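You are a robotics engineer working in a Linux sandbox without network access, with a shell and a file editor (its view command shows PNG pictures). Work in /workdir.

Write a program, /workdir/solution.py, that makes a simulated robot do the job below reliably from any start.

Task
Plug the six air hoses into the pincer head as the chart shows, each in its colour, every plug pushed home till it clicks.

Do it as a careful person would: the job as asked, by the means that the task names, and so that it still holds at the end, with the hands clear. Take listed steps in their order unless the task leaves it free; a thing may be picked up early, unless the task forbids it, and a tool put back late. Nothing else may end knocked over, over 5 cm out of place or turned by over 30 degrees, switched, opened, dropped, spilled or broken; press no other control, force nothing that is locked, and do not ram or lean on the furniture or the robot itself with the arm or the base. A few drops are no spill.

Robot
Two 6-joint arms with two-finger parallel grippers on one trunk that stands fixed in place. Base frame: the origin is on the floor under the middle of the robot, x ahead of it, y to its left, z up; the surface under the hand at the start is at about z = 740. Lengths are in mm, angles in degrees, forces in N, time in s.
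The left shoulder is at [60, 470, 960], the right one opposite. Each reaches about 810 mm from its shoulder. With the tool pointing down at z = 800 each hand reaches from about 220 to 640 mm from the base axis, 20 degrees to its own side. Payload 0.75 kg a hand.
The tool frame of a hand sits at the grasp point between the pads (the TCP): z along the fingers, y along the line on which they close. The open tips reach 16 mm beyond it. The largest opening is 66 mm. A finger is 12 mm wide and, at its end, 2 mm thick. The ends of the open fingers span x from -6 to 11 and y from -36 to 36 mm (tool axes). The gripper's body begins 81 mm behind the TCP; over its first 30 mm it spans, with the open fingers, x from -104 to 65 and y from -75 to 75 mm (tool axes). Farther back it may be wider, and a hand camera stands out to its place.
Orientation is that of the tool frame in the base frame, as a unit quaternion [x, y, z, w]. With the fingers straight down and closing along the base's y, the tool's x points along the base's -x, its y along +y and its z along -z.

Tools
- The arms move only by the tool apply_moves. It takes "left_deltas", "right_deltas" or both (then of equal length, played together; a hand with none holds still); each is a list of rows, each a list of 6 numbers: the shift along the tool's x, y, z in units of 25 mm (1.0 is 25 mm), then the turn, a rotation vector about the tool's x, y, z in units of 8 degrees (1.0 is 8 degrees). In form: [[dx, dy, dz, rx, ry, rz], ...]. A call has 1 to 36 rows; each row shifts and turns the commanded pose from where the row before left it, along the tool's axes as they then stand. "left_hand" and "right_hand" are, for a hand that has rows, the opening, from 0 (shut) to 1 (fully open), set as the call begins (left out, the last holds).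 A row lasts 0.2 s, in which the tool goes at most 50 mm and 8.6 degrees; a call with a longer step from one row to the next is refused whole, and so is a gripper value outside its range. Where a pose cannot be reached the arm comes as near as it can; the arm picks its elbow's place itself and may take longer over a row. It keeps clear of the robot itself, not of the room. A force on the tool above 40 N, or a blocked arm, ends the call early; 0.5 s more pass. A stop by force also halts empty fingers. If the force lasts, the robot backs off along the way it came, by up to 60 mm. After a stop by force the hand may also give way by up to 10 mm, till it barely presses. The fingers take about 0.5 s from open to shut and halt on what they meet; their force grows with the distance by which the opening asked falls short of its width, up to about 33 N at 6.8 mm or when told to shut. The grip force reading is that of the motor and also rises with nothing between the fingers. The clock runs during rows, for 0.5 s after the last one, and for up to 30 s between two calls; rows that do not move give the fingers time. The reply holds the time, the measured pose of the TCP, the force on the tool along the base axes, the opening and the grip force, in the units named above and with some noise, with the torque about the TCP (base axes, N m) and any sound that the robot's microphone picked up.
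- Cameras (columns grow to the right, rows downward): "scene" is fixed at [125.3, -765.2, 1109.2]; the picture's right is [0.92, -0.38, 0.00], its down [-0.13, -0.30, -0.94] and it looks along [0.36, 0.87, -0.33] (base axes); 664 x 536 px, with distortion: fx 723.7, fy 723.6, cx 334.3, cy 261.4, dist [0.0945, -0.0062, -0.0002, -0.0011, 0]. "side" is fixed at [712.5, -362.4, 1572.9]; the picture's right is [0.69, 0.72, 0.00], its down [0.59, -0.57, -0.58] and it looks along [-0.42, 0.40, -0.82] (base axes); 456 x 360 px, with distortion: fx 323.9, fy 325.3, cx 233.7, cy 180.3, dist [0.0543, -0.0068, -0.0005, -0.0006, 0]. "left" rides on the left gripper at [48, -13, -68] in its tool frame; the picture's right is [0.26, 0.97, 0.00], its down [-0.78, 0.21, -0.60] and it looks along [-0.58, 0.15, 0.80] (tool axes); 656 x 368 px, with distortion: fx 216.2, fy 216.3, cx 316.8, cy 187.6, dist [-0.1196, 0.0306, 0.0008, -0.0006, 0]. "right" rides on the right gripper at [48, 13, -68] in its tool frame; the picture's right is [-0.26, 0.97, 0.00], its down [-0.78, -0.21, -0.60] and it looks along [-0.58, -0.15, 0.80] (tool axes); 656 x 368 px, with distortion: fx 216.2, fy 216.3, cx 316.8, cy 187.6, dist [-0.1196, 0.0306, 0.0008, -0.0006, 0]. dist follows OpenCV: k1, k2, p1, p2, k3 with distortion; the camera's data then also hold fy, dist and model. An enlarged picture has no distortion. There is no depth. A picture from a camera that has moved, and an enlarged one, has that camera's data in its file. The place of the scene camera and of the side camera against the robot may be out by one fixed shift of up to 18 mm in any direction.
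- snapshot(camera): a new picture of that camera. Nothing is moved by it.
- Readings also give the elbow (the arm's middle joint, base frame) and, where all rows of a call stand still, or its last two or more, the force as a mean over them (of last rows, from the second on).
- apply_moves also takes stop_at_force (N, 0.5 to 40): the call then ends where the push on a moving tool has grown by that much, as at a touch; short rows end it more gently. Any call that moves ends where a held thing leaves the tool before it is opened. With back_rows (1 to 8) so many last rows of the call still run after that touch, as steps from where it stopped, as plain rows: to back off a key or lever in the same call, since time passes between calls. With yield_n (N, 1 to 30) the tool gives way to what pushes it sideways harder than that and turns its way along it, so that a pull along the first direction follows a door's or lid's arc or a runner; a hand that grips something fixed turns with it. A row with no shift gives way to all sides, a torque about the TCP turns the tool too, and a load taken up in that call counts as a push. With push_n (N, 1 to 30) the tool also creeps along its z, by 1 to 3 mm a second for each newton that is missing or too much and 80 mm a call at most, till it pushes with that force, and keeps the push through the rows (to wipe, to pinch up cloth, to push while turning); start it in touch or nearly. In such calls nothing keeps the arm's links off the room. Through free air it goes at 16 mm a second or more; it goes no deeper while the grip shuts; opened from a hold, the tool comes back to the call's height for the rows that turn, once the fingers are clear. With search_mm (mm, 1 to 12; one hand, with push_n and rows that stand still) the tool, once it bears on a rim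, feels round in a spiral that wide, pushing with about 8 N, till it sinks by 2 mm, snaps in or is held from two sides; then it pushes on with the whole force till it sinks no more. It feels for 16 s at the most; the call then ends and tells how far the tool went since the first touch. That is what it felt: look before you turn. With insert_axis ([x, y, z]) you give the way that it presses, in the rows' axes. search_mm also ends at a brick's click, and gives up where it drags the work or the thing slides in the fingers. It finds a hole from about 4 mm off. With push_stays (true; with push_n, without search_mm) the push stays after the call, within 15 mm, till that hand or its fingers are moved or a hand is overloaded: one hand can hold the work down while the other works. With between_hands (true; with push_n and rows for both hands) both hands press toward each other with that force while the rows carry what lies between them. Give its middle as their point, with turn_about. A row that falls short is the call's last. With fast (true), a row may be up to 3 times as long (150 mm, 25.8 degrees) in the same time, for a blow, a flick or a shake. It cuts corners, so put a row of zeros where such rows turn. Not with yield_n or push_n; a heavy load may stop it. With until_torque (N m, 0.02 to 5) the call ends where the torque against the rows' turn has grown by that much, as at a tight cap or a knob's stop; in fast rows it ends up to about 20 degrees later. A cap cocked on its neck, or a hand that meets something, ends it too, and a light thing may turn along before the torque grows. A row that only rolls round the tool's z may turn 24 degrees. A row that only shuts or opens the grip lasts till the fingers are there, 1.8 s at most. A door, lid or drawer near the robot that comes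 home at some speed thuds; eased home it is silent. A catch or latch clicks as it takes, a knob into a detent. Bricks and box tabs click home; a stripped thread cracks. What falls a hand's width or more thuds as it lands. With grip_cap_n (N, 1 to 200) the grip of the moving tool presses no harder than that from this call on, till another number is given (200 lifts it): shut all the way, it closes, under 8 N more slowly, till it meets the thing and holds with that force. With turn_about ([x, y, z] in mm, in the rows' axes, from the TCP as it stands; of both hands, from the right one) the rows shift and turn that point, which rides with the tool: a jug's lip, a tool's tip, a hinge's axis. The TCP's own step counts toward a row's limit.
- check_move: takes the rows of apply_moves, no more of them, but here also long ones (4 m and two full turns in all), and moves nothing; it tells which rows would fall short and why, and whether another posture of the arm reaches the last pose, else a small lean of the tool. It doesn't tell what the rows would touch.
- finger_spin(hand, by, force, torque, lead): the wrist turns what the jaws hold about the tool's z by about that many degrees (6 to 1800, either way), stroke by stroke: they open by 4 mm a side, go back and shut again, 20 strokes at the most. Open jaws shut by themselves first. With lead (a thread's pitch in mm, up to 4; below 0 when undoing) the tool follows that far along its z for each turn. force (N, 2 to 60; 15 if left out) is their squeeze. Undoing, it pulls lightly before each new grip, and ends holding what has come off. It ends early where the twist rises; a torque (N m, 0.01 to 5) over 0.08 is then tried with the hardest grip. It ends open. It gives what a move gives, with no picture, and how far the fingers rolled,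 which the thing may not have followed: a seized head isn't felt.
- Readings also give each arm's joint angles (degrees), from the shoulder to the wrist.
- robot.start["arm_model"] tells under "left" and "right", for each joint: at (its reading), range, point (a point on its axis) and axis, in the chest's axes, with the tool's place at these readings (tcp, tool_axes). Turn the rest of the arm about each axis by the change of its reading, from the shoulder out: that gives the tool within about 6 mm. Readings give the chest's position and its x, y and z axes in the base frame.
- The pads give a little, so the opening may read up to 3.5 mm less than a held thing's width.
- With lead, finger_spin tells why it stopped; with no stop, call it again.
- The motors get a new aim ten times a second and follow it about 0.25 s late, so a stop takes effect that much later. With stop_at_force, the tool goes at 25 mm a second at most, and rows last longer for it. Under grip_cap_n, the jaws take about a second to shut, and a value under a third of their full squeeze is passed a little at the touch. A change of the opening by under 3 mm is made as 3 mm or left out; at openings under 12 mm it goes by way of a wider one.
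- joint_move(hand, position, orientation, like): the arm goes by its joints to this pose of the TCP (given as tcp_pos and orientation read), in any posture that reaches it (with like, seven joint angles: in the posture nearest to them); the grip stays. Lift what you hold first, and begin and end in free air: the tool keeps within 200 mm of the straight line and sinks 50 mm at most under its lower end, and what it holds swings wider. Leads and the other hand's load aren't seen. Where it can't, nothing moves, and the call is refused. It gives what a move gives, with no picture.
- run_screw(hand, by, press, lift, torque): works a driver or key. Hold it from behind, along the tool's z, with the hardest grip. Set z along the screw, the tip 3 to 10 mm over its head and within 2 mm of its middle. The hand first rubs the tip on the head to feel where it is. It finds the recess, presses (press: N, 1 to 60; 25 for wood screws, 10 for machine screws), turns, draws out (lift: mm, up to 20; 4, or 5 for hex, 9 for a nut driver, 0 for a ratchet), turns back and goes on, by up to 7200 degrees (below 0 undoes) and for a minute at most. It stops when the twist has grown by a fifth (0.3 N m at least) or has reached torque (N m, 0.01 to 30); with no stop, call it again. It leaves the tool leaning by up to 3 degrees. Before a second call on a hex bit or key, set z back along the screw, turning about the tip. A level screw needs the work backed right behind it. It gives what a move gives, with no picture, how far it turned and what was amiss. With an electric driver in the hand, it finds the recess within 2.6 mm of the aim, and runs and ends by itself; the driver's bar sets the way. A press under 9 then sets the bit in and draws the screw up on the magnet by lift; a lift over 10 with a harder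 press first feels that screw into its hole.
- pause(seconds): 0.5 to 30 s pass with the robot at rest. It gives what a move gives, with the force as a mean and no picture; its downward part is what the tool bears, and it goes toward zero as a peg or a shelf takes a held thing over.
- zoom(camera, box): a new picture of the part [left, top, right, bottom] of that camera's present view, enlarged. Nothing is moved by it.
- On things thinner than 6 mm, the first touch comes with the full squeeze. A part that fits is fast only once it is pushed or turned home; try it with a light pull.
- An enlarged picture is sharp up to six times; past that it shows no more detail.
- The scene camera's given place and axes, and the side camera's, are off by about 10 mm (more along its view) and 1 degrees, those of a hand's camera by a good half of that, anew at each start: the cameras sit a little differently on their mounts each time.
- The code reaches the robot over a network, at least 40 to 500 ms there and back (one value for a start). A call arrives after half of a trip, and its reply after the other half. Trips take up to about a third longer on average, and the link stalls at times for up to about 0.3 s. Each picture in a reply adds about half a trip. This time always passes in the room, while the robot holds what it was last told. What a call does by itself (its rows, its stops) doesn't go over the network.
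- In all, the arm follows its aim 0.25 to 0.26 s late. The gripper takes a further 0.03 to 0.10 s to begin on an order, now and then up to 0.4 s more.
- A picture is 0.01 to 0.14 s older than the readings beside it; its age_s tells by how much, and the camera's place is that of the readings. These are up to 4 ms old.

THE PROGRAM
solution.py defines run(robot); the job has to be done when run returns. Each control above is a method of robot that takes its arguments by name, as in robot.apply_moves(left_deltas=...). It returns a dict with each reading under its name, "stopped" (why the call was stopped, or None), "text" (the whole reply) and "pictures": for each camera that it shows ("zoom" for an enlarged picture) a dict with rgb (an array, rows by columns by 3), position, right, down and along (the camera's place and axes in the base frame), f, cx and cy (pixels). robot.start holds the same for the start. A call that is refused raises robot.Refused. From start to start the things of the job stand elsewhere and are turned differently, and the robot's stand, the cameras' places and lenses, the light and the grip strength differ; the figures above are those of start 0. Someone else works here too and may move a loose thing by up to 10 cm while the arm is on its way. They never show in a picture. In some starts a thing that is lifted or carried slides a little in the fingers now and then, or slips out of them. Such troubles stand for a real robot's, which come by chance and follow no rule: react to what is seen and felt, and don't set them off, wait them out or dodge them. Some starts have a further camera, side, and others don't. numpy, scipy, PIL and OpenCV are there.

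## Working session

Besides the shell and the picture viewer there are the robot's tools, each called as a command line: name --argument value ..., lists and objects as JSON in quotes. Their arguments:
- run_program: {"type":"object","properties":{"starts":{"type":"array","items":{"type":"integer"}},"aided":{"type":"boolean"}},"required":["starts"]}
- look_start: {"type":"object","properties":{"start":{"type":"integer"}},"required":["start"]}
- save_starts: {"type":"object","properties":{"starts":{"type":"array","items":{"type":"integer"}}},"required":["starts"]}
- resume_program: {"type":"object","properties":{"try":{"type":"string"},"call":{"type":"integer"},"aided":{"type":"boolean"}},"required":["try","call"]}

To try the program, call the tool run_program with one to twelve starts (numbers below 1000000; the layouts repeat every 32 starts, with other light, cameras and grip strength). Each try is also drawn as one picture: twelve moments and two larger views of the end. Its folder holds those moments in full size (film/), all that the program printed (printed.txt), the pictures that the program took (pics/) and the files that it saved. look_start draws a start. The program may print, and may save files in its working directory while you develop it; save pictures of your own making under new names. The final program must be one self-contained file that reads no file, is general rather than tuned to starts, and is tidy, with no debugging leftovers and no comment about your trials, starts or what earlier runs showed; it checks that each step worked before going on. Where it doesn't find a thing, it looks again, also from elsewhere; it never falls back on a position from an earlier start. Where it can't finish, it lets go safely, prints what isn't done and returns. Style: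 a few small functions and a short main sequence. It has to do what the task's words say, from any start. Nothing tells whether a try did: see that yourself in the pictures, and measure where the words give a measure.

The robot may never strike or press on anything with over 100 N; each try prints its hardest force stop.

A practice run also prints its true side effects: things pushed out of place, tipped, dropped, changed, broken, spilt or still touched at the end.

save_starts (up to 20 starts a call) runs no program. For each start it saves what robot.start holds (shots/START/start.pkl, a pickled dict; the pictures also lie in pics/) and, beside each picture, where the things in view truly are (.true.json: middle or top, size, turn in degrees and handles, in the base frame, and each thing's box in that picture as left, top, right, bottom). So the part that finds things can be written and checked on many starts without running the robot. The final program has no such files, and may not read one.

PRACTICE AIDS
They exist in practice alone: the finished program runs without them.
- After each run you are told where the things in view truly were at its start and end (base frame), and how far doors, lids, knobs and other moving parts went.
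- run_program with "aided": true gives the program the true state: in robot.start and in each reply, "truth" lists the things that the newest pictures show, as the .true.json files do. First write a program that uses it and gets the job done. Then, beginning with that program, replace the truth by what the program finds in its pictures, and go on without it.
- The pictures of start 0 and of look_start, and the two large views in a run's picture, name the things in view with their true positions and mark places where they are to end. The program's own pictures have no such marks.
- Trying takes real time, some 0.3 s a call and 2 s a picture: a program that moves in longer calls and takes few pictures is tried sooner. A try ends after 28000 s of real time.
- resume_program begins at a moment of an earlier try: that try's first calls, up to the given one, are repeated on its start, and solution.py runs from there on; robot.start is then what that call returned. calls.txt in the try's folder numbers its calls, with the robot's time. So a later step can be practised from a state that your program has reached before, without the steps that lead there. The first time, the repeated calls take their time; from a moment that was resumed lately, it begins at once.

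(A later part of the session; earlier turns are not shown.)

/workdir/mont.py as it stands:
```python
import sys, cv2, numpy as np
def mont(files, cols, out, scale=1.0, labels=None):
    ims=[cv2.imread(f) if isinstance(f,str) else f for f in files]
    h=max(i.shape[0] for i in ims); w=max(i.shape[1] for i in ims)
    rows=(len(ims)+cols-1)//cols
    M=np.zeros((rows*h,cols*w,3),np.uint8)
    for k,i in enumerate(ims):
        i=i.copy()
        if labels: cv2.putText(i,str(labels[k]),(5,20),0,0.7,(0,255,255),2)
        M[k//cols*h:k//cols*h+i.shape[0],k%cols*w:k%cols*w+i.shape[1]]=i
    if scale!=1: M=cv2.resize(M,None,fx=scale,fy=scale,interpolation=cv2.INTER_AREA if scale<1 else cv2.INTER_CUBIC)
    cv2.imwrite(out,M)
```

```bash
cd /workdir; cat src/30_arm.py src/40_view.py
```

```text
# ---------------------------------------------------------------- arms

class Trouble(Exception):
    """A step did not work out."""


def camera_pose(picture):
    U, _, V = np.linalg.svd(np.array([picture["right"], picture["down"], picture["along"]]).T)
    return frame(U @ V, picture["position"])


class Arm:
    """One arm in the head's frame. Its true pose is the reading corrected by the calibration."""

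    def __init__(self, robot, side, plugged):
        self.robot, self.side, self.sign, self.plugged = robot, side, SIGN[side], plugged
        self.lens, self.gaps = robot.start["pictures"][side], [np.zeros(3)]
        self.read(robot.start)
        self.base, self.offsets = frame(p=(-400, 0, TABLE - 740)), np.zeros(6)
        turn = inv(self.tcp) @ camera_pose(self.lens)
        self.mount = self.nominal_mount = frame(turn[:3, :3], (47.5, 12.6 * self.sign, -67.6))
        self.other = self.held = None

    def read(self, reply):
        """Take in a reply. The TCP's reading is shifted to agree with the places that pictures give."""
        turn = Rotation.from_quat(reply[self.side + "_orientation"]).as_matrix()
        self.tcp = frame(turn, reply[self.side + "_tcp_pos"])
        self.reading = inverse(self.side, shifted(self.tcp, np.median(self.gaps, 0)))
        self.force = np.array(reply.get(self.side + "_mean force", reply[self.side + "_contact_force"]))  #D
        self.width = reply[self.side + "_gripper_width"]
        self.reply = reply

    @property
    def q(self):
        return self.reading + self.offsets

    @property
    def pose(self):
        return self.at(self.q)

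    @property
    def plug(self):
        """The held plug in the head's frame (held is the same in the tool's frame)."""
        return self.held.moved(self.pose)

    def at(self, q):
        return self.base @ forward(self.side, q)

    def joints(self, M):
        return inverse(self.side, inv(self.base) @ M)

    def azimuth(self, point):
        """The heading from the shoulder to a point."""
        return heading(point - apply(self.base, shoulder(self.side)))

    def room(self, M):
        """Degrees to the nearest joint limit; negative where the pose is out of reach."""
        reading = self.joints(M) - self.offsets
        stretch = REACH - norm(apply(inv(self.base) @ M, -HAND * Z) - shoulder(self.side))
        return min((reading - LOW).min(), (HIGH - reading).min(), stretch / 2)

    def with_wrist(self, q, position):
        """Keep the wrist angles of q and bring the TCP to position with the first three joints."""
        q = q.copy()
        for _ in range(10):
            q[:3] += 0.7 * (self.joints(frame(self.at(q)[:3, :3], position)) - q)[:3]
        return q

    def rows(self, waypoints, step, start=None):
        """Rows through joint waypoints. Starting from the measured pose takes up what the joints lag."""
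        rows, q0 = [], self.reading if start is None else start - self.offsets
        for q1 in np.reshape(waypoints, (-1, 6)) - self.offsets:
            gap = to_vec(inv(forward(self.side, q0)) @ forward(self.side, q1))
            n = int(max(norm(gap[:3]) / step, norm(gap[3:]) / 6.5, abs(q1 - q0).max() / 10)) + 1
            poses = [forward(self.side, q) for q in np.linspace(q0, q1, n + 1)]
            rows += [(to_vec(inv(a) @ b) / [25, 25, 25, 8, 8, 8]).tolist() for a, b in zip(poses, poses[1:])]
            q0 = q1
        self.target = self.at(q0 + self.offsets)[:3, 3]  #D
        return rows

    def play(self, waypoints, opening=None, still=1, step=30, start=None):
        options = {} if opening is None else {self.side + "_hand": opening / 66}
        send({self: self.rows(waypoints, step, start)}, still, **options)

    def line(self, M):
        """Joint waypoints that take the TCP along a straight line."""
        gap = to_vec(inv(self.pose) @ M)
        n = int(max(norm(gap[:3]) / 20, norm(gap[3:]) / 6)) + 1
        return [self.joints(self.pose @ from_vec(gap * k / n)) for k in range(1, n + 1)]

    def straight(self, M, **options):
        self.play(self.line(M), **options)

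    def settle(self, M, tolerance=1.0, tries=5):
        """Reach M precisely. Every joint arrives the way it turns in a descent, so its friction repeats."""
        q = self.joints(M)
        rise = self.joints(shifted(M, 8 * Z)) - q
        back = q + rise + np.where(abs(rise) > 0.05, np.sign(rise), -1) * [1.2, 1.0, 0.9, 1.0, 1.0, 1.0]
        for attempt in range(tries):
            start = self.q if attempt < 2 else (self.q + q) / 2
            self.play([back, back, *np.linspace(back, q, 4)], start=start)
            if norm((self.pose[:3, 3] - M[:3, 3]) * [1, 1, 0.6]) < tolerance:
                break

    def zoom(self, box):
        """An undistorted picture with the calibrated camera pose."""
        picture = self.robot.zoom(camera=self.side, box=[int(b) for b in box])["pictures"]["zoom"]
        tcp = camera_pose(picture) @ inv(self.nominal_mount)
        self.gaps.append(tcp[:3, 3] - self.tcp[:3, 3])
        reading = inverse(self.side, tcp)
        return View(picture, reading, self.at(reading + self.offsets) @ self.mount)

    def look(self, point, radius):
        """An enlarged picture round a point."""
        p = apply(inv(self.pose @ self.mount), point)
        rows, columns = self.lens["rgb"].shape[:2]
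        half = np.clip(radius * self.lens["f"] / p[2], 55, 240) * np.array([1, rows / columns])
        middle = p[:2] / p[2] * self.lens["f"] + [self.lens["cx"], self.lens["cy"]]
        middle = np.clip(middle, half, [columns, rows] - half)
        return self.zoom(np.r_[middle - half, middle + half])


def send(rows, still=1, **options):
    """Play the rows of one arm or of both. A stop, or a plug that is no longer held, is trouble."""
    first = next(iter(rows))
    count = max(map(len, rows.values())) + still
    for i in range(0, count, 36):
        deltas = {arm.side + "_deltas": (own + [[0.0] * 6] * count)[i:min(i + 36, count)] for arm, own in rows.items()}
        reply = first.robot.apply_moves(**deltas, **options)
        for arm in (first, first.other):
            arm.read(reply)
        odd = [l for l in reply['text'].split('\n') if not l.startswith(('time_s', 'left_', 'right_', 'chest', 'left joints', 'right joints'))]  #D
        for a in rows: log('  ', a.side[0], reply['time_s'], 'p', a.pose[:3, 3], 'e', a.pose[:3, 3] - a.target, 'F', a.force, 'q', a.q.round().astype(int), 'w', a.width, reply['stopped'] or '', *odd)  #D
        lost = [arm for arm in (first, first.other) if arm.held and arm.width < 8]
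        for arm in lost:
            arm.held = None
        if lost or reply["stopped"]:
            raise Trouble(reply["stopped"] or "a plug slipped out of the fingers")


def both_arms(robot):
    plugged = []
    left, right = Arm(robot, "left", plugged), Arm(robot, "right", plugged)
    left.other, right.other = right, left
    return {"left": left, "right": right}


# ---------------------------------------------------------------- pictures

class View:
    """A picture and the pose of the camera that took it."""

    def __init__(self, picture, reading, pose):
        self.rgb, self.f = picture["rgb"], picture["f"]
        self.centre = np.array([picture["cx"], picture["cy"]])
        self.reading, self.pose = reading, pose
        self.smooth = cv2.GaussianBlur(self.rgb.astype(np.float32), (0, 0), 0.8)

    @property
    def eye(self):
        return self.pose[:3, 3]

    def project(self, points, pose=None):
        p = apply(inv(self.pose if pose is None else pose), points)
        return p[..., :2] / np.maximum(p[..., 2:], 1) * self.f + self.centre

    def rays(self, pixels):
        p = (np.asarray(pixels, float) - self.centre) / self.f
        return np.concatenate([p, np.ones_like(p[..., :1])], -1) @ self.pose[:3, :3].T

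    def on_level(self, pixels, z):
        d = self.rays(pixels)
        return self.eye + d * (z - self.eye[2]) / d[..., 2:]

    def sample(self, pixels, image=None):
        """Colours (or another image) at these pixels; NaN outside the picture."""
        image = self.smooth if image is None else image
        u = pixels.reshape(-1, pixels.shape[-2], 2).astype(np.float32)
        parts = [cv2.remap(image, v, None, cv2.INTER_LINEAR, borderValue=(np.nan,) * 3)
                 for v in np.array_split(u, len(u) // 30000 + 1)]
        return np.concatenate(parts).reshape(pixels.shape[:-1] + image.shape[2:])


def dark_spots(view, size=27):
    """Centres of small, dark, elliptical spots."""
    grey = cv2.GaussianBlur(view.rgb.astype(np.float32).max(2), (0, 0), 0.7)
    around = cv2.morphologyEx(grey, cv2.MORPH_CLOSE, cv2.getStructuringElement(cv2.MORPH_ELLIPSE, (size, size)))
    mask = ((grey < 0.68 * around) & (around > 50)).astype(np.uint8)
    spots = []
    for contour in cv2.findContours(mask, cv2.RETR_LIST, cv2.CHAIN_APPROX_NONE)[0]:
        if len(contour) >= 8:
            middle, (a, b), _ = cv2.fitEllipse(contour)
            if 0.3 * b < a and b < size and abs(cv2.contourArea(contour) / (np.pi * a * b / 4) - 1) < 0.1:
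                spots.append(middle)
    return np.reshape(spots, (-1, 2))


def match_holes(view, camera, spots, index):
    """Refine the camera's pose in the head's frame, given the spot that shows each hole (-1: none)."""
    seen = index >= 0
    fit = least_squares(lambda v: (view.project(HOLES[seen], camera @ from_vec(v)) - spots[index[seen]]).ravel(),
                        np.zeros(6), loss="soft_l1", f_scale=0.4)
    camera = camera @ from_vec(fit.x)
    gaps = norm(view.project(HOLES, camera)[:, None] - spots)
    return camera, np.where(gaps.min(1) < 1.5, gaps.argmin(1), -1)


def find_head(view):
    """The camera's pose in the head's frame from the pattern of the ports, or None."""
    spots = dark_spots(view)
    if len(spots) < 6:
        return None
    seen = view.on_level(spots, 0) @ [1, 1j, 0]
    model, matches = HOLES @ [1, 1j, 0], set()
    for a, b in zip(*np.triu_indices(len(model), 1)):
        scale = (seen - seen[:, None]) / (model[b] - model[a])
        for i, j in zip(*np.nonzero((abs(abs(scale) - 1) < 0.22) & (abs(np.angle(scale)) < 0.5))):
            gaps = abs((seen[i] + scale[i, j] * (model - model[a]))[:, None] - seen)
            matches.add((np.clip(1 - gaps.min(1) / 8, 0, 1).sum(), tuple(np.where(gaps.min(1) < 8, gaps.argmin(1), -1))))
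    best, most = None, 5
    for index in list(dict.fromkeys(index for _, index in sorted(matches, reverse=True)))[:5]:
        camera, index = view.pose, np.array(index)
        for _ in range(2):
            if (index >= 0).sum() >= 5:
                camera, index = match_holes(view, camera, spots, index)
        found = index >= 0
        if found.sum() > most and found[6:].sum() >= 2 and found[:6].sum() >= 2:
            best, most = camera, found.sum()
    return best
```

```bash
cd /workdir; cat src/50_plug.py src/60_cell.py
```

```text
# ---------------------------------------------------------------- plugs

TINT = {"red": np.array([1.0, -0.7, -0.3]), "blue": np.array([-0.8, -0.1, 0.9])}
TIP, SHOULDER, RADIUS = 21.0, 9.0, 6.8
HUE, DARK, ANY = range(3)


class Plug:
    """A plug's colour, its centre, and its axis, which points to the tip."""

    def __init__(self, colour, centre, axis, score=0):
        self.colour, self.centre, self.axis, self.score = colour, centre, axis, score

    def at(self, s):
        return self.centre + s * self.axis

    def moved(self, M):
        return Plug(self.colour, apply(M, self.centre), M[:3, :3] @ self.axis, self.score)
    def __repr__(self): return f'{self.colour}{self.centre}h{heading(self.axis):.0f}p{np.degrees(np.arcsin(self.axis[2])):.0f}s{self.score:.2f}'  #D


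def plug_edges():
    """Edges of a plug: along its axis, radius, place across it, outward step (along, radial), kind."""
    edges = []
    for t in np.linspace(-0.8, 0.8, 7):
        edges += [(s, RADIUS, t, out, 0, kind) for s, out, kind in ((-8, 1, HUE), (3, -1, DARK), (5, 1, DARK), (9, 1, ANY))]
    for t in (-1, 1):
        edges += [(s, RADIUS, t, 0, 1, HUE) for s in (-16.5, -15, -13, -11, -9.5)]
        edges += [(s, RADIUS + s + 18, t, -0.7, 0.7, HUE) for s in (-19, -20)]
        edges += [(s, RADIUS, t, 0, 1, DARK) for s in (3.7, 4.3)] + [(s, RADIUS, t, 0, 1, ANY) for s in (6, 7, 8)]
        edges += [(s, 2.95, t, 0, 1, ANY) for s in (12, 14, 16, 18)] + [(20, 2, t, 0.7, 0.7, ANY)]
    return np.array(edges, float)


EDGES = plug_edges()


def on_plug(eye, centre, axis, places):
    """Points on the side of the plug that faces the eye, for many poses at once."""
    centre, axis = centre[..., None, :], axis[..., None, :]
    towards = eye - centre - ((eye - centre) * axis).sum(-1, keepdims=True) * axis
    s, r, t = places.T[:3, :, None]
    angle = np.arcsin(t) * (1 - 2 / np.pi * r / np.maximum(norm(towards)[..., None], 20))
    return centre + s * axis + r * (np.cos(angle) * unit(towards) + np.sin(angle) * np.cross(axis, unit(towards)))


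def edge_strength(view, colour, centre, axis, width):
    """For each pose and edge, how clearly the picture shows it (about 0 to 1)."""
    width = max(width, 1.2 * np.median(norm(centre - view.eye)) / view.f)
    step = np.c_[EDGES[:, 3:5], np.zeros(len(EDGES))] * width
    inner, outer = (view.sample(view.project(on_plug(view.eye, centre, axis, EDGES[:, :3] + k * step))) for k in (-1, 1))
    change = np.nan_to_num(np.log((inner + 12) / (outer + 12)))
    return np.tanh(np.select([EDGES[:, 5] == HUE, EDGES[:, 5] == DARK],
                             [change @ TINT[colour] / 0.6, -change.mean(-1) / 0.5], norm(change) / 0.8))


def fit_plug(views, guess, spread, penalty=lambda centres, axes: 0, rounds=20):
    """Search round a guess for the pose whose edges show best in these views."""
    random = np.random.default_rng(0)
    mean, cov = np.r_[guess.centre, guess.axis], np.diag(np.square(np.repeat(spread, 3)))
    for width in np.r_[np.geomspace(1.2, 0.22, rounds - 4), [0.22] * 4]:
        poses = random.multivariate_normal(mean, cov, 500)
        poses[0] = mean
        poses[:, 3:] = unit(poses[:, 3:])
        scores = np.mean([edge_strength(view, guess.colour, poses[:, :3], poses[:, 3:], width) for view in views], (0, 2))
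        best = np.argsort(penalty(poses[:, :3], poses[:, 3:]) - scores)[:40]
        mean = poses[best].mean(0)
        cov = 0.25 * cov + 0.9 * np.cov(poses[best].T)
    return Plug(guess.colour, mean[:3], unit(mean[3:]), scores[best].mean())


def find_hole(view, point):
    """Where the picture shows the port expected at point, and how much of its rim is in sight."""
    grid = np.arange(-4, 4.1, 0.2)
    middles = point + np.stack(np.meshgrid(grid, grid, [0]), -1).reshape(-1, 1, 3)
    rim = np.array([rot(Z, a) @ X for a in range(0, 360, 15)])
    inner, outer = (np.nan_to_num(view.sample(view.project(middles + r * rim)).min(-1)) for r in (2.9, 4.3))
    contrast = np.tanh((outer - inner) / (np.median(outer) + 5) / 0.3)
    score = contrast.mean(1)
    top = score > score.max() - 0.03
    ray = unit(middles[top].mean((0, 1)) - view.eye)
    return view.eye + ray * (ray @ (point - view.eye)), (contrast[score.argmax()] > 0.25).mean()


# ---------------------------------------------------------------- moving about

def ground(points, plugged=(), margin=0, loops=0):
    """Height of what stands under these points: the solids grown sideways by margin, plugs raised by loops."""
    plugs = [(x - 7, x + 7, y - 7, y + 7, 31 + loops) for x, y, _ in (PORTS[name] for name in plugged)]
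    boxes = np.vstack([BLOCKS, np.reshape(plugs, (-1, 5))])
    p = np.asarray(points)[..., None, :2]
    inside = ((p > boxes[:, [0, 2]] - margin) & (p < boxes[:, [1, 3]] + margin)).all(-1)
    return np.where(inside, boxes[:, 4], TABLE).max(-1)


def clearance(M, opening, *surroundings):
    """Height of the hand above the things under it."""
    points = apply(M, hand_outline(opening))
    return (points[:, 2] - ground(points, *surroundings)).min()


def route(arm, M, n, gap):
    """Joint waypoints to M: the TCP on a straight line, raised where the hand needs it."""
    joints, line = np.linspace(arm.q, arm.joints(M), n), np.linspace(arm.pose[:3, 3], M[:3, 3], n)
    lack = [gap - clearance(arm.at(arm.with_wrist(q, p)), arm.width, arm.plugged, 20, 50) for q, p in zip(joints, line)]
    steps = abs(np.arange(n) - np.arange(n)[:, None])
    lift = np.clip((lack - 15.0 * np.maximum(steps - 1, 0)).max(1), 0, None)
    if lift.max() > 0: log('route', arm.side, n, 'lift', lift.max().round(), lift[0].round(), lift[-1].round())  #D
    return [arm.with_wrist(q, p + up * Z) for q, p, up in zip(joints, line, lift)] + [joints[-1]]


def travel(goals, gap=25, opening=None, still=1):
    """Take one arm or both through free air to their goals."""
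    n = 2 + int(max(max(norm((M - arm.pose)[:3, 3]) / 25, abs(arm.joints(M) - arm.q).max() / 5.5) for arm, M in goals.items()))
    options = {arm.side + "_hand": opening / 66 for arm in goals if opening and not arm.held}
    send({arm: arm.rows(route(arm, M, n, gap), 30) for arm, M in goals.items()}, still, **options)


def park(*arms):
    goals = {arm: arm.base @ frame(leaning(20 * arm.sign, 0), (300, -420 * arm.sign, 1000)) for arm in arms}
    if any(norm((M - arm.pose)[:3, 3]) > 20 for arm, M in goals.items()):
        travel(goals, gap=60)


# ---------------------------------------------------------------- calibration

def locate_head(arms):
    """Find the head roughly and make it the origin for both arms. Gives the arm that saw it."""
    for side, x, y in (("left", 0, 40), ("right", 0, -40), ("left", 70, 110), ("right", 70, -110),
                       ("left", -60, 0), ("right", -60, 0)):
        arm = arms[side]
        travel({arm: frame(leaning(20 * arm.sign, 10), (x, y, 170))}, opening=66, still=3)
        view = arm.zoom([100, 0, 540, 250])
        camera = find_head(view)
        if camera is not None:
            change = camera @ inv(view.pose)
            for each in arms.values():
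                each.base = frame(rot(Z, heading(change[:2, 0])), change[:3, 3] * [1, 1, 0]) @ each.base
            return arm
        park(arm)
    raise Trouble("the pincer head was not found")


def facing(arm, R, point, distance, aside=0):
    """The tool pose with turn R whose camera sees the point above the fingers."""
    return frame(R, point - R @ apply(arm.mount, distance * unit(np.array([aside, -0.35, 1]))))


def calibrate(arm):
    """Look at the ports from many sides; fit the arm's base, joint offsets and camera mount to that."""
    sightings = []
    for yaw, tilt, roll in ((-30, 5, 0), (0, 30, 0), (0, 0, 0), (20, -20, 0), (50, 10, 0), (80, 30, 0), (90, 0, 0),
                            (110, 15, 0), (130, 25, 0), (130, 10, 180), (130, 40, 180), (100, 20, 180),
                            (95, 45, 180), (70, 40, 180), (0, 45, 180), (-10, 25, 180)):
        poses = [facing(arm, leaning(yaw * arm.sign, tilt, roll), np.array([x, y * arm.sign, 0]), distance)
                 for x, y, distance in ((50, -10, 190), (40, -40, 170), (40, -60, 210), (30, -70, 160), (0, -100, 190))]
        poses = [M for M in poses if arm.room(M) > 3 and clearance(M, 66, (), 30) > 50]
        if poses:
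            travel({arm: poses[0]}, gap=55, opening=66, still=3)
            view = arm.zoom([110, 0, 530, 236])
            sightings.append((view.reading, find_head(view)))
    log('sight', [int(c is not None) for r, c in sightings])  #D
    sightings = [(reading, camera) for reading, camera in sightings if camera is not None]
    if len(sightings) < 4:
        raise Trouble(f"the {arm.side} hand's camera did not see the head often enough")

    def residuals(x):
        gaps = [to_vec(inv(from_vec(x[:6]) @ arm.base @ forward(arm.side, reading + x[6:12])
                           @ arm.nominal_mount @ from_vec(x[12:])) @ camera) for reading, camera in sightings]
        likely = [30, 30, 5, 0.5, 0.5, 5] + [1, 1, 1, 2, 2, 2] + [6, 6, 8, 0.8, 0.8, 0.8]
        return np.r_[np.ravel(np.multiply(gaps, [5, 5, 5, 20, 20, 20])), x / likely]

    fit = least_squares(residuals, np.zeros(18), loss="soft_l1", f_scale=2)
    x = fit.x
    arm.base, arm.offsets, arm.mount = from_vec(x[:6]) @ arm.base, x[6:12], arm.nominal_mount @ from_vec(x[12:])
    log('cal', arm.side, len(sightings), inv(arm.base)[:3, 3], x, 'res %.2f %.2f' % (np.median(abs(fit.fun[:-18])) / 5, abs(fit.fun[:-18]).max() / 5))  #D


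def set_up(arms):
    park(*arms.values())
    first = locate_head(arms)
    for arm in sorted(arms.values(), key=lambda a: a is not first):
        calibrate(arm)
        park(arm)
```

```bash
cd /workdir; cat src/65_find.py src/70_pick.py
```

```text
# ---------------------------------------------------------------- finding loose plugs

def sleeve_spots(view, colour, distance):
    """Pixels where there is a patch of this colour as thick as a plug's sleeve."""
    scale = view.f / distance
    tint = np.clip(view.smooth @ TINT[colour] / np.percentile(view.smooth, 75), 0, None).astype(np.float32)
    disc = lambda mm: cv2.getStructuringElement(cv2.MORPH_ELLIPSE, (int(mm * scale) | 1,) * 2)
    thick = cv2.morphologyEx(tint, cv2.MORPH_OPEN, disc(6))
    patch = cv2.GaussianBlur(thick - cv2.morphologyEx(thick, cv2.MORPH_OPEN, disc(24)), (0, 0), 2 * scale)
    rows, columns = np.nonzero((patch == cv2.dilate(patch, disc(16))) & (patch > 0.06))
    return np.c_[columns, rows][np.argsort(-patch[rows, columns])[:14]]


def resting(centres, axes):
    """A mild penalty for poses in which a plug would not lie flat on what is under it."""
    return 0.03 * np.tanh(abs(centres[:, 2] - ground(centres) - RADIUS) / 4) + 0.03 * np.tanh(abs(axes[:, 2]) / 0.1)


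def plug_at(view, colour, pixel):
    """The best lying plug whose sleeve is at this pixel."""
    sleeves = [view.on_level(pixel, level + RADIUS) for level in (0, -35, TABLE)]
    sleeve = next((p for p in sleeves if ground(p, (), 3) + RADIUS >= p[2] - 1), sleeves[-1])
    poses = np.array([np.r_[sleeve + rot(Z, a) @ [13.5 + along, across, 0], rot(Z, a) @ X]
                      for a in range(0, 360, 12) for along in (-3, -1.5, 0, 1.5, 3) for across in (-2, 0, 2)])
    best = poses[edge_strength(view, colour, poses[:, :3], poses[:, 3:], 1.3).mean(1).argmax()]
    return fit_plug([view], Plug(colour, best[:3], best[3:]), (1.5, 0.1), resting, rounds=10)


def lying_plugs(arm, colour, place):
    """Look from above at a place, and give the plugs of this colour that lie there."""
    poses = [frame(leaning(yaw * arm.sign, 42, 180), place + [x, -100 * arm.sign, 150])
             for yaw in (90, 70) for x in (0, -30, -60, -90)]
    travel({arm: max(poses, key=lambda M: min(arm.room(M), 4))}, opening=66, still=3)
    view = arm.zoom([90, 0, 566, 268])
    plugs = [plug_at(view, colour, pixel) for pixel in sleeve_spots(view, colour, view.eye[2] - TABLE)]
    keep(view, 'survey', plugs)  #D
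    return [plug for plug in plugs if plug.score > 0.33 and ground(plug.centre, arm.plugged, 12) <= 0]


def hanging_plug(views, colour, near):
    """The best plug that hangs near this point, or None. The second view tells how far it is from the first."""
    first, second = views
    distance, plugs = norm(first.eye - near), []
    for ray in unit(first.rays(sleeve_spots(first, colour, distance))):
        seen = fit_plug([first], Plug(colour, first.eye + distance * ray - 13.5 * Z, -Z), (6, 0.1), rounds=14)
        if seen.score > 0.25:
            centres = first.eye + np.outer(distance + np.arange(-70, 70), unit(seen.centre - first.eye))
            centre = centres[edge_strength(second, colour, centres, seen.axis + 0 * centres, 1.2).mean(1).argmax()]
            plugs.append(fit_plug(views, Plug(colour, centre, seen.axis), (1.5, 0.1)))
    log('hanging', near, plugs)  #D
    return max((plug for plug in plugs if plug.score > 0.36), key=lambda plug: plug.score, default=None)


# ---------------------------------------------------------------- picking a hose up

FINGER_END, GRIP_AT, OPENING = np.array([4.0, 0, 16.3]), -4.0, 24


def grasp_pose(plug, lean, bank, roll):
    """The tool leans by lean towards the plug's tip and is banked about the plug's axis."""
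    pitch = np.degrees(np.arcsin(plug.axis[2]))
    R = rot(plug.axis, bank) @ leaning(heading(plug.axis), lean + pitch, roll)
    down = unit(R[:, 2] - (R[:, 2] @ plug.axis) * plug.axis)
    depth = RADIUS - 0.3 - 5 * abs(np.sin(np.radians(lean))) - (OPENING / 2 - 1) * abs(np.sin(np.radians(bank)))
    return frame(R, plug.at(GRIP_AT) + depth * down - R @ FINGER_END)


def ends_towards_robot(arm, plug, plugs):
    """Whether the hose's other plug lies beside this one on the robot's side."""
    return any(norm(plug.centre - 44 * arm.sign * np.cross(plug.axis, Z) - other.centre) < 14 for other in plugs)


def grasps(arm, plug, far_end):
    """The ways to take a lying plug, as (cost, style, whether the grip will do for plugging in)."""
    direct = [(42, bank, 180) for bank in (0, -8, 8, -16, 16) if far_end]
    other = [(lean, bank, roll) for lean in (0, 20, -20) for bank in (0, -8, 8, -16, 16, -24, 24) for roll in (180, 0)]
    for style in direct + other:
        M = grasp_pose(plug, *style)
        if min(arm.room(M), arm.room(shifted(M, 30 * Z))) > 3 and clearance(M, OPENING, arm.plugged, 4) > -3:
            extra = 0 if style in direct else 30 + 20 * far_end + abs(style[0]) / 5 + 3 * (style[2] == 0)
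            yield abs(style[1]) + extra, style, style in direct


def shut_on(arm, plug):
    """Shut the fingers and make sure that the plug is between them."""
    arm.play([], opening=0, still=5)
    if not 10 < arm.width < 14.5:
        raise Trouble("the fingers missed the plug")
    arm.held = plug.moved(inv(arm.pose))
    log('shut', arm.held.centre, arm.held.axis * 10)  #D


def pick(arm, plug, style):
    """Check a lying plug from close by and take it. Tells whether there was one."""
    travel({arm: shifted(grasp_pose(plug, *style), 30 * Z)}, gap=15, opening=OPENING, still=3)
    view = arm.look(plug.centre, 50)
    log('near', plug, style)  #D
    plug = fit_plug([view], plug, (3, 0.1), resting)
    log('near', plug); keep(view, 'near', plug)  #D
    if plug.score < 0.4:
        return False
    M = grasp_pose(plug, *style)
    arm.settle(shifted(M, 16 * Z), 1.5)
    arm.straight(M, step=5)
    shut_on(arm, plug)
    return True


def pick_hose(arm, colour):
    """Take a loose hose by one plug, searching this arm's side first. Gives the arm and whether its grip will do."""
    for arm, x, y in ((arm, 50, 260), (arm, 50, 260), (arm.other, 50, 260), (arm, 70, 30), (arm.other, 70, 30),
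                      (arm, 170, 340), (arm.other, 170, 340), (arm, -60, 340), (arm.other, -60, 340)):
        park(arm.other)
        plugs = lying_plugs(arm, colour, np.array([x, -y * arm.sign, 0]))
        doubt = lambda plug: 30 * max(0, 1 - plug.score / 0.45) / 0.25 + 60 * (ground(plug.centre, (), 5) > TABLE)
        options = [(cost + doubt(plug) - 0.45 * plug.centre[0], plug, style, direct) for plug in plugs
                   for cost, style, direct in grasps(arm, plug, ends_towards_robot(arm, plug, plugs))]
        log('plugs', plugs)  #D
        if options:
            _, plug, style, direct = min(options, key=lambda option: option[0])
            if pick(arm, plug, style):
                return arm, direct
    raise Trouble(f"no loose {colour} hose was found")


# ---------------------------------------------------------------- getting the other end

GOOD_GRIP = Plug(None, np.array([8.5, 0, 14]), unit(np.array([0.743, 0, 0.669])))


def holding(held, yaw, tip, axis=-Z):
    """The tool pose, leaning towards yaw, that gives the held plug this axis and puts its tip at this point."""
    R = leaning(yaw, 90 - heading(held.axis[[0, 2]]))
    R = rot(np.degrees(np.cross(R @ held.axis, axis))) @ R
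    return frame(R, tip - R @ held.at(TIP))


def meeting_place(arm):
    """Where the free end of a hose is to hang: between the arms, above the finished hoses."""
    return apply(arm.base, (350, 0, 0)) * [1, 1, 0] + 205 * Z


def hanging_pose(arm):
    """The tool pose that points the held plug upwards, with the hose hanging down to the meeting place."""
    R = leaning(85 * arm.sign, 80, 180 if arm.held.axis[0] > 0 else 0)
    return frame(R, meeting_place(arm) + 335 * Z + 55 * (R @ arm.held.axis) * [1, 1, 0] - R @ arm.held.centre)


def hang(arm):
    """Lift the hose clear by the held plug, then carry it to the meeting place."""
    M = hanging_pose(arm)
    arm.straight(shifted(arm.pose, 60 * Z), step=15)
    line = np.linspace([*arm.pose[:2, 3], M[2, 3]], M[:3, 3] - 230 * arm.sign * Y, 10)
    travel({arm: max((frame(M[:3, :3], p) for p in line), key=lambda above: min(arm.room(above), 4))})
    travel({arm: M})


def close_in(arm, plug, yaw):
    """Come up to an upright plug along the fingers and take it."""
    M = holding(GOOD_GRIP, yaw, plug.at(TIP), plug.axis)
    travel({arm: M @ frame(p=-55 * Z)}, opening=32)
    for distance in (32, 14, 0):
        arm.straight(M @ frame(p=-distance * Z), step=6)
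    shut_on(arm, plug)


def catch(arm):
    """Take the plug that hangs from the other hand, and bring that hand down beside this one."""
    spot, views = meeting_place(arm), []
    for yaw, swing_time in ((45, 10), (85, 0.5)):
        travel({arm: facing(arm, leaning(yaw * arm.sign, 48), spot, 200)}, opening=66)
        arm.robot.pause(seconds=swing_time)
        views.append(arm.look(spot, 100))
        keep(views[-1], 'hang', spot)  #D
    plug = hanging_plug(views, arm.other.held.colour, spot)
    if plug is None:
        raise Trouble("the hose's free end was not seen")
    close_in(arm, plug, 75 * arm.sign)
    R = leaning(-75 * arm.sign, 48, 0 if arm.other.held.axis[0] > 0 else 180)
    travel({arm.other: frame(R, plug.centre + [-70, 110 * arm.sign, 20])})


def hand_over(arm):
    """Let the other hand lift the hose, and leave this hand's plug hanging under it."""
    travel({arm.other: hanging_pose(arm.other), arm: frame(arm.pose[:3, :3], meeting_place(arm) + [0, -30 * arm.sign, 45])})
    peek(arm, meeting_place(arm) + 150 * Z, 300, 'scene')  #D
    let_go(arm)
    arm.robot.pause(seconds=5)


def let_go(arm):
    """Open the fingers and draw them back."""
    arm.held = None
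    arm.play([], opening=max(arm.width, 28), still=3)
    arm.straight(shifted(arm.pose, -60 * arm.pose[:3, 2] + 30 * Z))
```

```bash
cd /workdir; cat src/75_insert.py src/80_job.py; cat e.py mk.sh devrun.py lg.sh
```

```text
# ---------------------------------------------------------------- plugging in

HOVER, FINGER_CORNER = 130, np.array([9, 0, 16.3])


def best_yaw(arm, port):
    """The cost and the direction of the best way for this arm to lean over a port."""
    options = [(np.inf, None)]
    for yaw in range(0, 121 * arm.sign, 10 * arm.sign):
        M = holding(arm.held or GOOD_GRIP, yaw, PORTS[port] - 8 * Z)
        room = min(arm.room(shifted(M, z * Z)) for z in (0, 30, HOVER))
        if room > 2:
            points = apply(M, hand_outline(OPENING))
            crowding = sum(np.exp(-norm((points - PORTS[name] - 35 * Z) * [1, 1, 0.7]).min() / 25)
                           for name in arm.plugged if name != port)
            options.append((100 * crowding + 60 / room + abs(abs(yaw) - 70) / 10, yaw))
    return min(options, key=lambda option: option[0])


def watching(arm, point, yaw):
    """A pose from which this arm sees, past its own plug, a point that the other one leans over at this yaw."""
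    R = leaning(arm.sign * max(65, 120 - abs(yaw)), 48)
    poses = (facing(arm, R, point, distance, -0.33 * arm.sign) for distance in (200, 230, 260))
    return max(poses, key=lambda M: min(arm.room(M), 3))


def measure(arm):
    """Find with both cameras how the plug sits in the fingers."""
    plug, tool = arm.plug, arm.pose
    views = [eye.look(plug.centre, 46) for eye in (arm, arm.other)]
    between_pads = lambda centres, axes: (apply(inv(tool), centres)[:, 1] / 8) ** 2 + (axes @ tool[:3, 1] / 0.3) ** 2
    fits = [fit_plug(views, plug, spread, between_pads) for spread in ((1, 0.03), (2.5, 0.1), (4, 0.2))]
    arm.held = max(fits, key=lambda fit: fit.score).moved(inv(tool))
    log('held', arm.held.centre, 'tip', arm.held.at(TIP), 'ang %.1f %.1f' % (heading(arm.held.axis[[0, 2]]), np.degrees(arm.held.axis[1])), [round(float(f.score), 2) for f in fits])  #D
    for v in views: keep(v, 'held', arm.plug)  #D


def press(arm, M, point, forces, deepest):
    """Push straight down from the line through M with growing force. Tells whether it snapped."""
    aim, snapped = arm.q, False
    for force in [*forces, 0]:
        sunk = M[2, 3] - arm.pose[2, 3]
        force = 0 if snapped or sunk > deepest else force
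        q = arm.joints(shifted(M, -(sunk + (force > 0)) * Z))
        start, aim = aim, q + lead_for(arm.side, q, point, -force * Z)
        arm.play(np.linspace(start, aim, 4)[1:], start=start)
        log('     press', force, 'sunk %.1f' % (M[2, 3] - arm.pose[2, 3]))  #D
        snapped = snapped or "snap" in arm.reply["text"]
        if force == 0:
            return snapped


def start_plug(arm, port):
    """Bring the held plug over a port and push it in as far as it goes easily. Tells whether it snapped."""
    hole, (cost, yaw) = PORTS[port], best_yaw(arm, port)
    log('PORT', port, arm.side, yaw, round(cost))  #D
    if yaw is None:
        raise Trouble(f"port {port} is out of reach")
    M = holding(arm.held, yaw, hole + HOVER * Z)
    travel({arm: M, arm.other: watching(arm.other, hole + (HOVER + TIP) * Z, yaw)}, still=3)
    measure(arm)
    M = holding(arm.held, yaw, hole)
    arm.straight(shifted(M, 16 * Z), step=15)
    arm.settle(shifted(M, 3 * Z), 0.8)
    keep(arm.look(hole + 15 * Z, 60), 'above', arm.plug, hole); log('above', arm.plug.at(TIP) - hole)  #D
    arm.straight(shifted(M, -3 * Z), step=2)
    snapped = press(arm, M, arm.held.at(TIP), (4, 8, 12), 6.5)
    log('started', arm.plug.at(TIP) - hole)  #D
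    if arm.plug.at(TIP)[2] > -5:
        raise Trouble(f"the plug did not enter port {port}")
    arm.plugged.append(port)
    return snapped


def push_home(arm, port):
    """Shut the fingers round the hose behind the started plug and push on the plug's back till it snaps."""
    R, back, arm.held = arm.pose[:3, :3], arm.plug.at(-TIP)[2], None
    M = frame(R, PORTS[port] + (back + 4) * Z + 2 * unit(R[:, 2] * [1, 1, 0]) - R @ FINGER_CORNER)
    for attempt in range(3):
        arm.play([], opening=22, still=3)
        arm.settle(M, 1.2, 3)
        arm.play([], opening=0, still=4)
        if press(arm, M, FINGER_CORNER, (7, 14, 20, 25, 30, 35), 13):
            return
    raise Trouble(f"the plug in port {port} did not click")


def plug_in(arm, port):
    if not start_plug(arm, port):
        push_home(arm, port)
    log('HOME', port)  #D
    let_go(arm)


def relay(arm, port, colour):
    """Pass a plug to the other hand by standing it loosely in a free port that both can reach."""
    free = [name for name in "123456" if name not in arm.plugged and best_yaw(arm, name)[1] is not None]
    stand = min(free, key=lambda name: norm(PORTS[name] - PORTS[port]))
    start_plug(arm, stand)
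    plug = Plug(colour, PORTS[stand] + arm.plug.centre * Z, -Z)
    let_go(arm)
    yaw = best_yaw(arm.other, stand)[1]
    travel({arm: watching(arm, plug.centre + 100 * Z, yaw)})
    close_in(arm.other, plug, yaw)
    arm.other.straight(shifted(arm.other.pose, 60 * Z), step=6)
    arm.plugged.remove(stand)


# ---------------------------------------------------------------- the job

def back_off(arms):
    """After trouble: raise both hands, keeping what they hold."""
    for arm in arms.values():
        if arm.pose[2, 3] < 120:
            arm.straight(shifted(arm.pose, 50 * Z), step=15) if arm.held else let_go(arm)


def take_hose(arms, colour, side):
    """Get both plugs of a hose into the hands. Gives the arm whose end is to go into the numbered row."""
    holders = [arm for arm in arms.values() if arm.held]
    arm, direct = (holders[0], True) if holders else pick_hose(arms[side], colour)
    hang(arm)
    catch(arm.other)
    if direct and abs(heading(arm.held.axis[[0, 2]]) - 42) < 12:
        return arm
    hand_over(arm)
    catch(arm)
    return arm.other


def connect(arms, number, ring, side):
    """Plug one hose in; after trouble, go on from what the hands hold and what is in place."""
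    colour, plugged, first = ring.split()[1], arms[side].plugged, arms[side]
    for attempt in range(6):
        try:
            if ring not in plugged:
                if not (first.held and first.other.held):
                    first = take_hose(arms, colour, side)
                if best_yaw(first.other, ring)[1] is None:
                    first = first.other
                plug_in(first.other, ring)
            arm = first if first.held else first.other
            if not arm.held:
                return False
            if best_yaw(arm, number)[1] is None:
                relay(arm, number, colour)
                arm = arm.other
            plug_in(arm, number)
            return True
        except Trouble as trouble:
            print(f"hose {number}: {trouble}")
            log('TROUBLE', trouble)  #D
            peek(first, [50, 0, 100], 450, 'scene')  #D
            back_off(arms)
    return False


def work_order(arms):
    """The chart's hoses, an outer one that needs a free port to change hands being brought forward."""
    return CHART[:2] + sorted(CHART[2:], key=lambda hose: best_yaw(arms[hose[2]], hose[0])[1] is not None)


def run(robot):
    arms = fresh(robot)
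    set_up(arms)
    dump(arms)
    for hose in work_order(arms):
        log('HOSE', hose, arms['left'].reply['time_s'])
        done = connect(arms, *hose)
        print(hose[0], done, end='; ')
        if not done: break
        park(*arms.values())
        peek(arms['left'], [50, 0, 30], 170)
#!/bin/bash
# dev build: library + helpers + experiment
cd /workdir; cat src/[0-8]*.py devrun.py ${1:-e.py} > solution.py; python3 -m py_compile solution.py


FIXED = {}


def dump(arms, name='st.pkl', extra=None):
    pickle.dump(({s: (a.base, a.offsets, a.mount, a.nominal_mount, {k: a.lens[k] for k in ('rgb', 'f', 'cx', 'cy', 'position', 'right', 'down', 'along')}, a.gaps) for s, a in arms.items()}, FIXED, extra), open(name, 'wb'))


def restore(robot, name):
    st, fixed, extra = pickle.load(open(name, 'rb')); FIXED.update(fixed)
    robot.start['pictures'] = {s: v[4] for s, v in st.items()}
    arms = both_arms(robot)
    for s, a in arms.items(): a.base, a.offsets, a.mount, a.nominal_mount, _, a.gaps = st[s]; a.read(robot.start)
    return arms if extra is None else (arms, extra)


def fresh(robot):
    FIXED.update({k: {n: v[n] for n in ('rgb', 'f', 'cx', 'cy', 'position', 'right', 'down', 'along')} for k, v in robot.start['pictures'].items() if k in ('side', 'scene')})
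    return both_arms(robot)


def peek(arm, c, half=200, cam=None):
    cam = cam or ('side' if 'side' in FIXED else 'scene'); c = apply(inv(arm.base), np.array(c, float))
    sc = FIXED[cam]; u = View(sc, None, camera_pose(sc)).project(c); k = half * sc['f'] / norm(c - sc['position']); h, w = sc['rgb'].shape[:2]
    return arm.robot.zoom(camera=cam, box=[max(0, int(u[0] - k)), max(0, int(u[1] - .8 * k)), min(w, int(u[0] + k)), min(h, int(u[1] + .8 * k))])


def plain(x):
    if isinstance(x, Plug): return dict(colour=x.colour, centre=x.centre, axis=x.axis, score=x.score)
    return [plain(y) for y in x] if isinstance(x, (list, tuple)) else x


def unplain(x):
    if isinstance(x, dict): return Plug(**x)
    return [unplain(y) for y in x] if isinstance(x, (list, tuple)) else x


def keep(view, tag, *extra):
    with open('views.pks', 'ab') as f: pickle.dump((tag, cv2.imencode('.jpg', view.rgb[:, :, ::-1], [1, 97, cv2.IMWRITE_JPEG_SAMPLING_FACTOR, cv2.IMWRITE_JPEG_SAMPLING_FACTOR_444])[1], view.f, view.centre, view.pose, plain(extra)), f)
    return view


def views(path):
    out = []
    if path.endswith('pkl'):
        return [(tag, View(dict(rgb=cv2.imdecode(png, 1), f=f, cx=c[0], cy=c[1]), None, pose), extra) for tag, png, f, c, pose, extra in pickle.load(open(path, 'rb'))]
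    with open(glob.glob('/workdir/runs/' + path + '*/views.pks')[0], 'rb') as file:
        while file.peek(1):
            tag, png, f, c, pose, extra = pickle.load(file)
            out.append((tag, View(dict(rgb=cv2.imdecode(png, 1)[:, :, ::-1].copy(), f=f, cx=c[0], cy=c[1]), None, pose), unplain(extra)))
    return out


def draw(view, c, d=None, im=None, col=(0, 255, 0)):
    if d is None: c, d = c.centre, c.axis
    im = view.rgb.copy() if im is None else im
    for u in view.project(on_plug(view.eye, c, d, plug_edges())): cv2.circle(im, tuple((u * 16).astype(int)), 14, col, -1, 16, 4)
    return im
#!/bin/bash
# compact log
grep -v '^   [lr] \|  press\|^route\|^plugs\|^sight' runs/$1/log.txt | cut -c1-${2:-150}
```

```bash
cd /workdir; ls runs | tail -20; cat lib.py show.py pk.py; ./lg.sh 030_start1 170
```

```text
019_start6
020_start0
020_start6
021_start6
022_start6
023_start6
024_start6
025_start6
026_start6
027_start6
028_start6
029_start6
030_start0
030_start1
030_start18
030_start21
030_start28
030_start3
030_start6
030_start9
import glob,os
exec(''.join(open(f).read() for f in sorted(glob.glob('/workdir/src/[0-8]*.py'))).replace("open('log.txt', 'a')","open('/dev/null','w')")+open('/workdir/devrun.py').read())
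from dev import load,save
import sys,glob
from mont import mont
d=sorted(glob.glob('runs/*'))[-1] if sys.argv[1]=='-' else glob.glob('runs/'+sys.argv[1]+'*')[0]
f=[x for x in sorted(glob.glob(d+'/pics/*.png')) if '/000_' not in x]
f=eval('f['+sys.argv[2]+']') if len(sys.argv)>2 else f
cols=int(sys.argv[3]) if len(sys.argv)>3 else 4
mont(f,cols,'v/a.png',min(1,3/cols),[x.split('/')[-1][:3] for x in f]); print(d,len(f))
import sys,glob,json,cv2,numpy as np
from mont import mont
# fixed-camera pictures (peeks) of runs: pk.py cols run:slice ...
fs=[]
for a in sys.argv[2:]:
    r,sl=(a.split('@')+[':'])[:2]
    f=[x for x in sorted(glob.glob('runs/'+r+'/pics/*.png'),key=lambda x:int(x.split('/')[-1].split('_')[0])) if '/000_' not in x]
    fixed=[np.array(json.load(open(x))['position']) for x in glob.glob('runs/'+r+'/pics/000_s*.json')]
    f=[x for x in f if min(np.linalg.norm(np.array(json.load(open(x[:-3]+'json'))['position'])-p) for p in fixed)<1]
    print(r,[x.split('/')[-1][:4] for x in f]); g=eval('f['+sl+']') if ':' in sl else [f[int(i)] for i in sl.split(',')]
    fs+=g
cols=int(sys.argv[1]); W=1600//cols
ims=[cv2.imread(x) for x in fs]; ims=[cv2.resize(i,(W,int(W*i.shape[0]/i.shape[1])),interpolation=cv2.INTER_AREA) for i in ims]
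mont(ims,cols,'v/a.png',1,[x.split('/')[1][9:]+' '+x.split('/')[-1][:4] for x in fs])
cal left 15 [439.7 111.2 781.7] [-18.9 -23.3   1.    0.3  -0.5   2.9   0.2   0.3   0.3  -4.4   0.9  -2.    2.3  -5.1   2.   -0.4  -0.3   0.1] res 0.11 0.41
cal right 8 [439.4  93.9 786.2] [-18.   -6.6  -3.1  -0.1   0.4   4.6   0.3  -0.4  -0.   -2.9   1.4   0.5   2.2  -5.3  -3.9  -0.3  -0.    0. ] res 0.06 0.37
HOSE ('3', 'TOE red', 'left') 176.9
near red[146.4 230.1 -36.2]h-65p0s0.46 (42, 0, 180)
near red[146.2 230.4 -35.8]h-66p2s0.53
shut [ 7.1  3.2 17.7] [ 7.4 -0.   6.7]
hanging [-93.9 -95.9 205. ] [red[-90.9 -99.1 204.4]h-114p-87s0.60, red[-101.5 -180.   224.4]h126p-74s0.19, red[ -56.4 -160.1  163.9]h-175p-64s0.16, red[ -56.4 -160.1  163
shut [11.3 -0.2 13.1] [7.5 0.  6.6]
PORT TOE red right 60 9
held [10.9  0.4 13.2] tip [26.9  0.5 26.8] ang 40.4 0.3 [0.52, 0.55, 0.55]
above [-1.   0.3  4. ]
started [-0.9  0.6 -1.1]
TROUBLE the plug did not enter port TOE red
PORT TOE red right 70 9
held [ 9.3 -0.3 13.8] tip [22.6 -0.5 30.1] ang 50.7 -0.6 [0.54, 0.54, 0.54]
above [-0.3 -0.2  1.9]
started [ 0.4  0.7 -1.3]
TROUBLE the plug did not enter port TOE red
PORT TOE red left -80 3
held [ 7.9  0.4 17.2] tip [22.9  0.1 31.9] ang 44.2 -0.7 [0.47, 0.47, 0.47]
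above [ 0.4 -0.5  2.8]
started [-0.2  0.3 -7.3]
HOME TOE red
PORT 3 right 60 26
held [10.1  0.1 12. ] tip [26.6  0.2 25. ] ang 38.2 0.2 [0.55, 0.55, 0.55]
above [-0.6  0.4  2. ]
started [-2.   2.9 -0.5]
TROUBLE the plug did not enter port 3
PORT 3 right 30 22
held [ 9.5  0.2 12.2] tip [25.4  0.4 26. ] ang 40.9 0.6 [0.54, 0.56, 0.56]
above [-1.8 -1.4 -0. ]
started [ 0.5  1.2 -7.1]
HOME 3
HOSE ('5', 'TOE blue', 'right') 461.3
near blue[ 165.4 -208.5  -36.2]h101p0s0.55 (20, -16, 180)
near blue[ 165.3 -208.1  -35.1]h103p-0s0.61
shut [ 7.5  0.5 16.2] [9.4 0.  3.4]
hanging [ -84.9 -104.2  205. ] [blue[-67.4 -23.2 174.8]h-162p-59s0.17, blue[-92.1 -96.8 196.1]h77p-84s0.38, blue[-67.4 -23.2 174.8]h-162p-59s0.17, blue[-87.7 -23.1 190.6]
shut [ 9.6  0.1 14. ] [ 7.4 -0.   6.7]
TROUBLE stopped in row 32 (right hand): the held thing left the tool; the commanded pose is now the measured one
hanging [-93.9 -95.9 205. ] [blue[ -67.8 -161.2  170.8]h-177p-61s0.19, blue[ -73.3 -162.   175. ]h-163p-60s0.18, blue[-80.9 -78.8 124.7]h-21p-68s0.26]
TROUBLE the hose's free end was not seen
hanging [-93.9 -95.9 205. ] [blue[ -76.7 -165.5  175.6]h179p-68s0.17, blue[ -81.6 -166.6  176.6]h-167p-46s0.17, blue[ -76.7 -165.5  175.6]h180p-68s0.17, blue[-128.  -102.
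TROUBLE the hose's free end was not seen
hanging [-93.9 -95.9 205. ] [blue[ -70.  -163.1  171.7]h-179p-62s0.18, blue[ -70.  -163.1  171.7]h-179p-62s0.18, blue[ -41.2 -173.   224.1]h-175p-74s0.20, blue[-81.7 -80.
TROUBLE the hose's free end was not seen
hanging [-93.9 -95.9 205. ] [blue[ -71.7 -163.9  173.5]h-180p-61s0.18, blue[ -71.7 -163.9  173.5]h-180p-61s0.18, blue[ -45.8 -174.1  226.6]h-171p-56s0.20, blue[-82.7 -81.
TROUBLE the hose's free end was not seen
hanging [-93.9 -95.9 205. ] [blue[ -74.  -163.1  174.8]h-178p-66s0.19, blue[ -74.  -163.1  174.8]h-178p-66s0.19, blue[ -88.9 -110.1  158.7]h-179p-83s0.21]
TROUBLE the hose's free end was not seen
```

```bash
cd /workdir; ./lg.sh 030_start9 170 | tail -70; nproc; free -g
```

```text
HOME LEFT red
PORT 2 right 0 71
held [ 9.5  0.1 17.6] tip [24.8  0.6 32. ] ang 43.2 1.2 [0.51, 0.51, 0.51]
above [-0.1 -0.2  2.3]
started [-0.6  0.2 -6.5]
HOME 2
HOSE ('4', 'RIGHT red', 'left') 859.9
near red[110.1 223.5 -36.2]h-138p-0s0.55 (0, 0, 180)
near red[112.7 222.8 -37.3]h-127p-2s0.56
shut [ 7.9  1.2 10.6] [10.  0.  0.]
hanging [-79.7  53.3 205. ] [red[-78.1  19.9 204.1]h-13p-76s0.25, red[-102.4  -21.6  207.5]h136p-48s0.15, red[-101.5  -35.6  202.4]h-25p-74s0.13, red[-113.8  -34.6  210.5
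TROUBLE the hose's free end was not seen
hanging [-79.7  53.3 205. ] [red[-79.3  46.5 193.2]h-49p-86s0.51, red[-19.7 -23.8 177.6]h159p-83s0.19, red[-94.  -32.5 231.7]h165p-79s0.17, red[-94.6 -33.6 195.4]h-19p-65
shut [10.   0.3 13.8] [7.5 0.  6.7]
hanging [-83.7  48.1 205. ] [red[-73.9  78.8 208.3]h64p-81s0.63, red[-77.8 121.5 177.5]h5p-68s0.17, red[-92.   97.7 176.8]h19p-70s0.18, red[-49.6 133.4 205.1]h-120p-70s0.
shut [ 8.7  0.1 14.5] [ 7.4 -0.1  6.7]
PORT RIGHT red right 90 20
held [ 5.1 -0.4 17.9] tip [21.6  0.1 30.9] ang 38.2 1.5 [0.45, 0.45, 0.45]
above [-0.2  0.   3.4]
started [ 0.5  1.8 -7.3]
HOME RIGHT red
PORT 4 left -20 136
held [ 8.5  0.  14.1] tip [23.9  0.  28.4] ang 42.8 -0.0 [0.46, 0.47, 0.47]
above [0.8 0.1 3.1]
started [ 0.  -0.1 -7.6]
HOME 4
HOSE ('1', 'LEFT blue', 'right') 1144.9
near blue[  70.1 -201.4  -36.2]h77p0s0.51 (42, 0, 180)
near blue[  70.3 -201.5  -35.9]h77p0s0.60
shut [ 7.3  0.6 16.2] [7.4 0.1 6.7]
hanging [-83.7  48.1 205. ] [blue[-82.7  46.5 208.9]h-3p-88s0.37, blue[-91.8 113.3 183.6]h-7p-59s0.16]
shut [10.9 -0.1 13.7] [ 7.5 -0.   6.6]
PORT LEFT blue left -80 36
held [17.1  0.3 11.4] tip [33.6  0.3 24.4] ang 38.5 -0.1 [0.13, 0.43, 0.43]
above [-2.1  1.8  0.2]
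started [ 0.1 -2.1 -6.6]
HOME LEFT blue
PORT 1 right 0 89
held [ 8.2 -0.1 16.2] tip [24.3  0.1 29.7] ang 40.0 0.6 [0.52, 0.52, 0.52]
above [0.5 0.1 2. ]
started [ 0.2  0.3 -7.8]
HOME 1
HOSE ('6', 'RIGHT blue', 'left') 1339.4
near blue[-33.2 225.1 -36.2]h-69p0s0.56 (42, 0, 180)
near blue[-33.1 225.2 -35.9]h-69p1s0.58
shut [ 6.8  0.4 16.1] [ 7.4 -0.   6.7]
hanging [-79.7  53.3 205. ] [blue[-86.   43.3 208.1]h27p-88s0.29, blue[-42.6 -24.6 193.5]h-4p-59s0.20, blue[-120.5   -9.2  195.8]h40p-52s0.13, blue[-117.3  -32.5  218.9]h
TROUBLE the hose's free end was not seen
hanging [-79.7  53.3 205. ] [blue[-90.3  55.1 200.1]h-111p-86s0.55, blue[-59.5 -26.1 171.8]h-162p-35s0.16, blue[-39.4 -27.8 188.6]h12p-87s0.16, blue[-27.5  39.8 129.3]h73
shut [10.   1.  15.1] [7.4 0.1 6.7]
PORT RIGHT blue right 90 31
held [ 7.6 -0.5 13.9] tip [22.4 -0.1 28.7] ang 44.9 1.3 [0.36, 0.37, 0.37]
above [-0.2 -0.4  3.6]
started [ 0.1 -0.2 -6.4]
HOME RIGHT blue
PORT 6 left -60 235
held [ 7.1 -0.1 16.2] tip [22.7 -0.  30.3] ang 42.2 0.3 [0.39, 0.41, 0.42]
above [-3.1 -4.4  3.8]
started [-7.1 -1.8 -0.6]
TROUBLE the plug did not enter port 6
PORT 6 left -60 235
held [ 6.9  0.2 16.6] tip [22.1  0.6 31. ] ang 43.4 1.1 [0.4, 0.4, 0.4]
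above [-0.5  2.   0.8]
started [-2.6 -1.4 -1.1]
TROUBLE the plug did not enter port 6
PORT 6 left -60 238
held [ 6.3  0.1 16.7] tip [20.5  0.5 32.2] ang 47.4 0.9 [0.38, 0.43, 0.43]
above [ 0.6 -1.   4.8]
started [-2.1 -0.9  0. ]
TROUBLE the plug did not enter port 6
2
               total        used        free      shared  buff/cache   available
Mem:               3           0           3           0           0           3
Swap:              0           0           0
```

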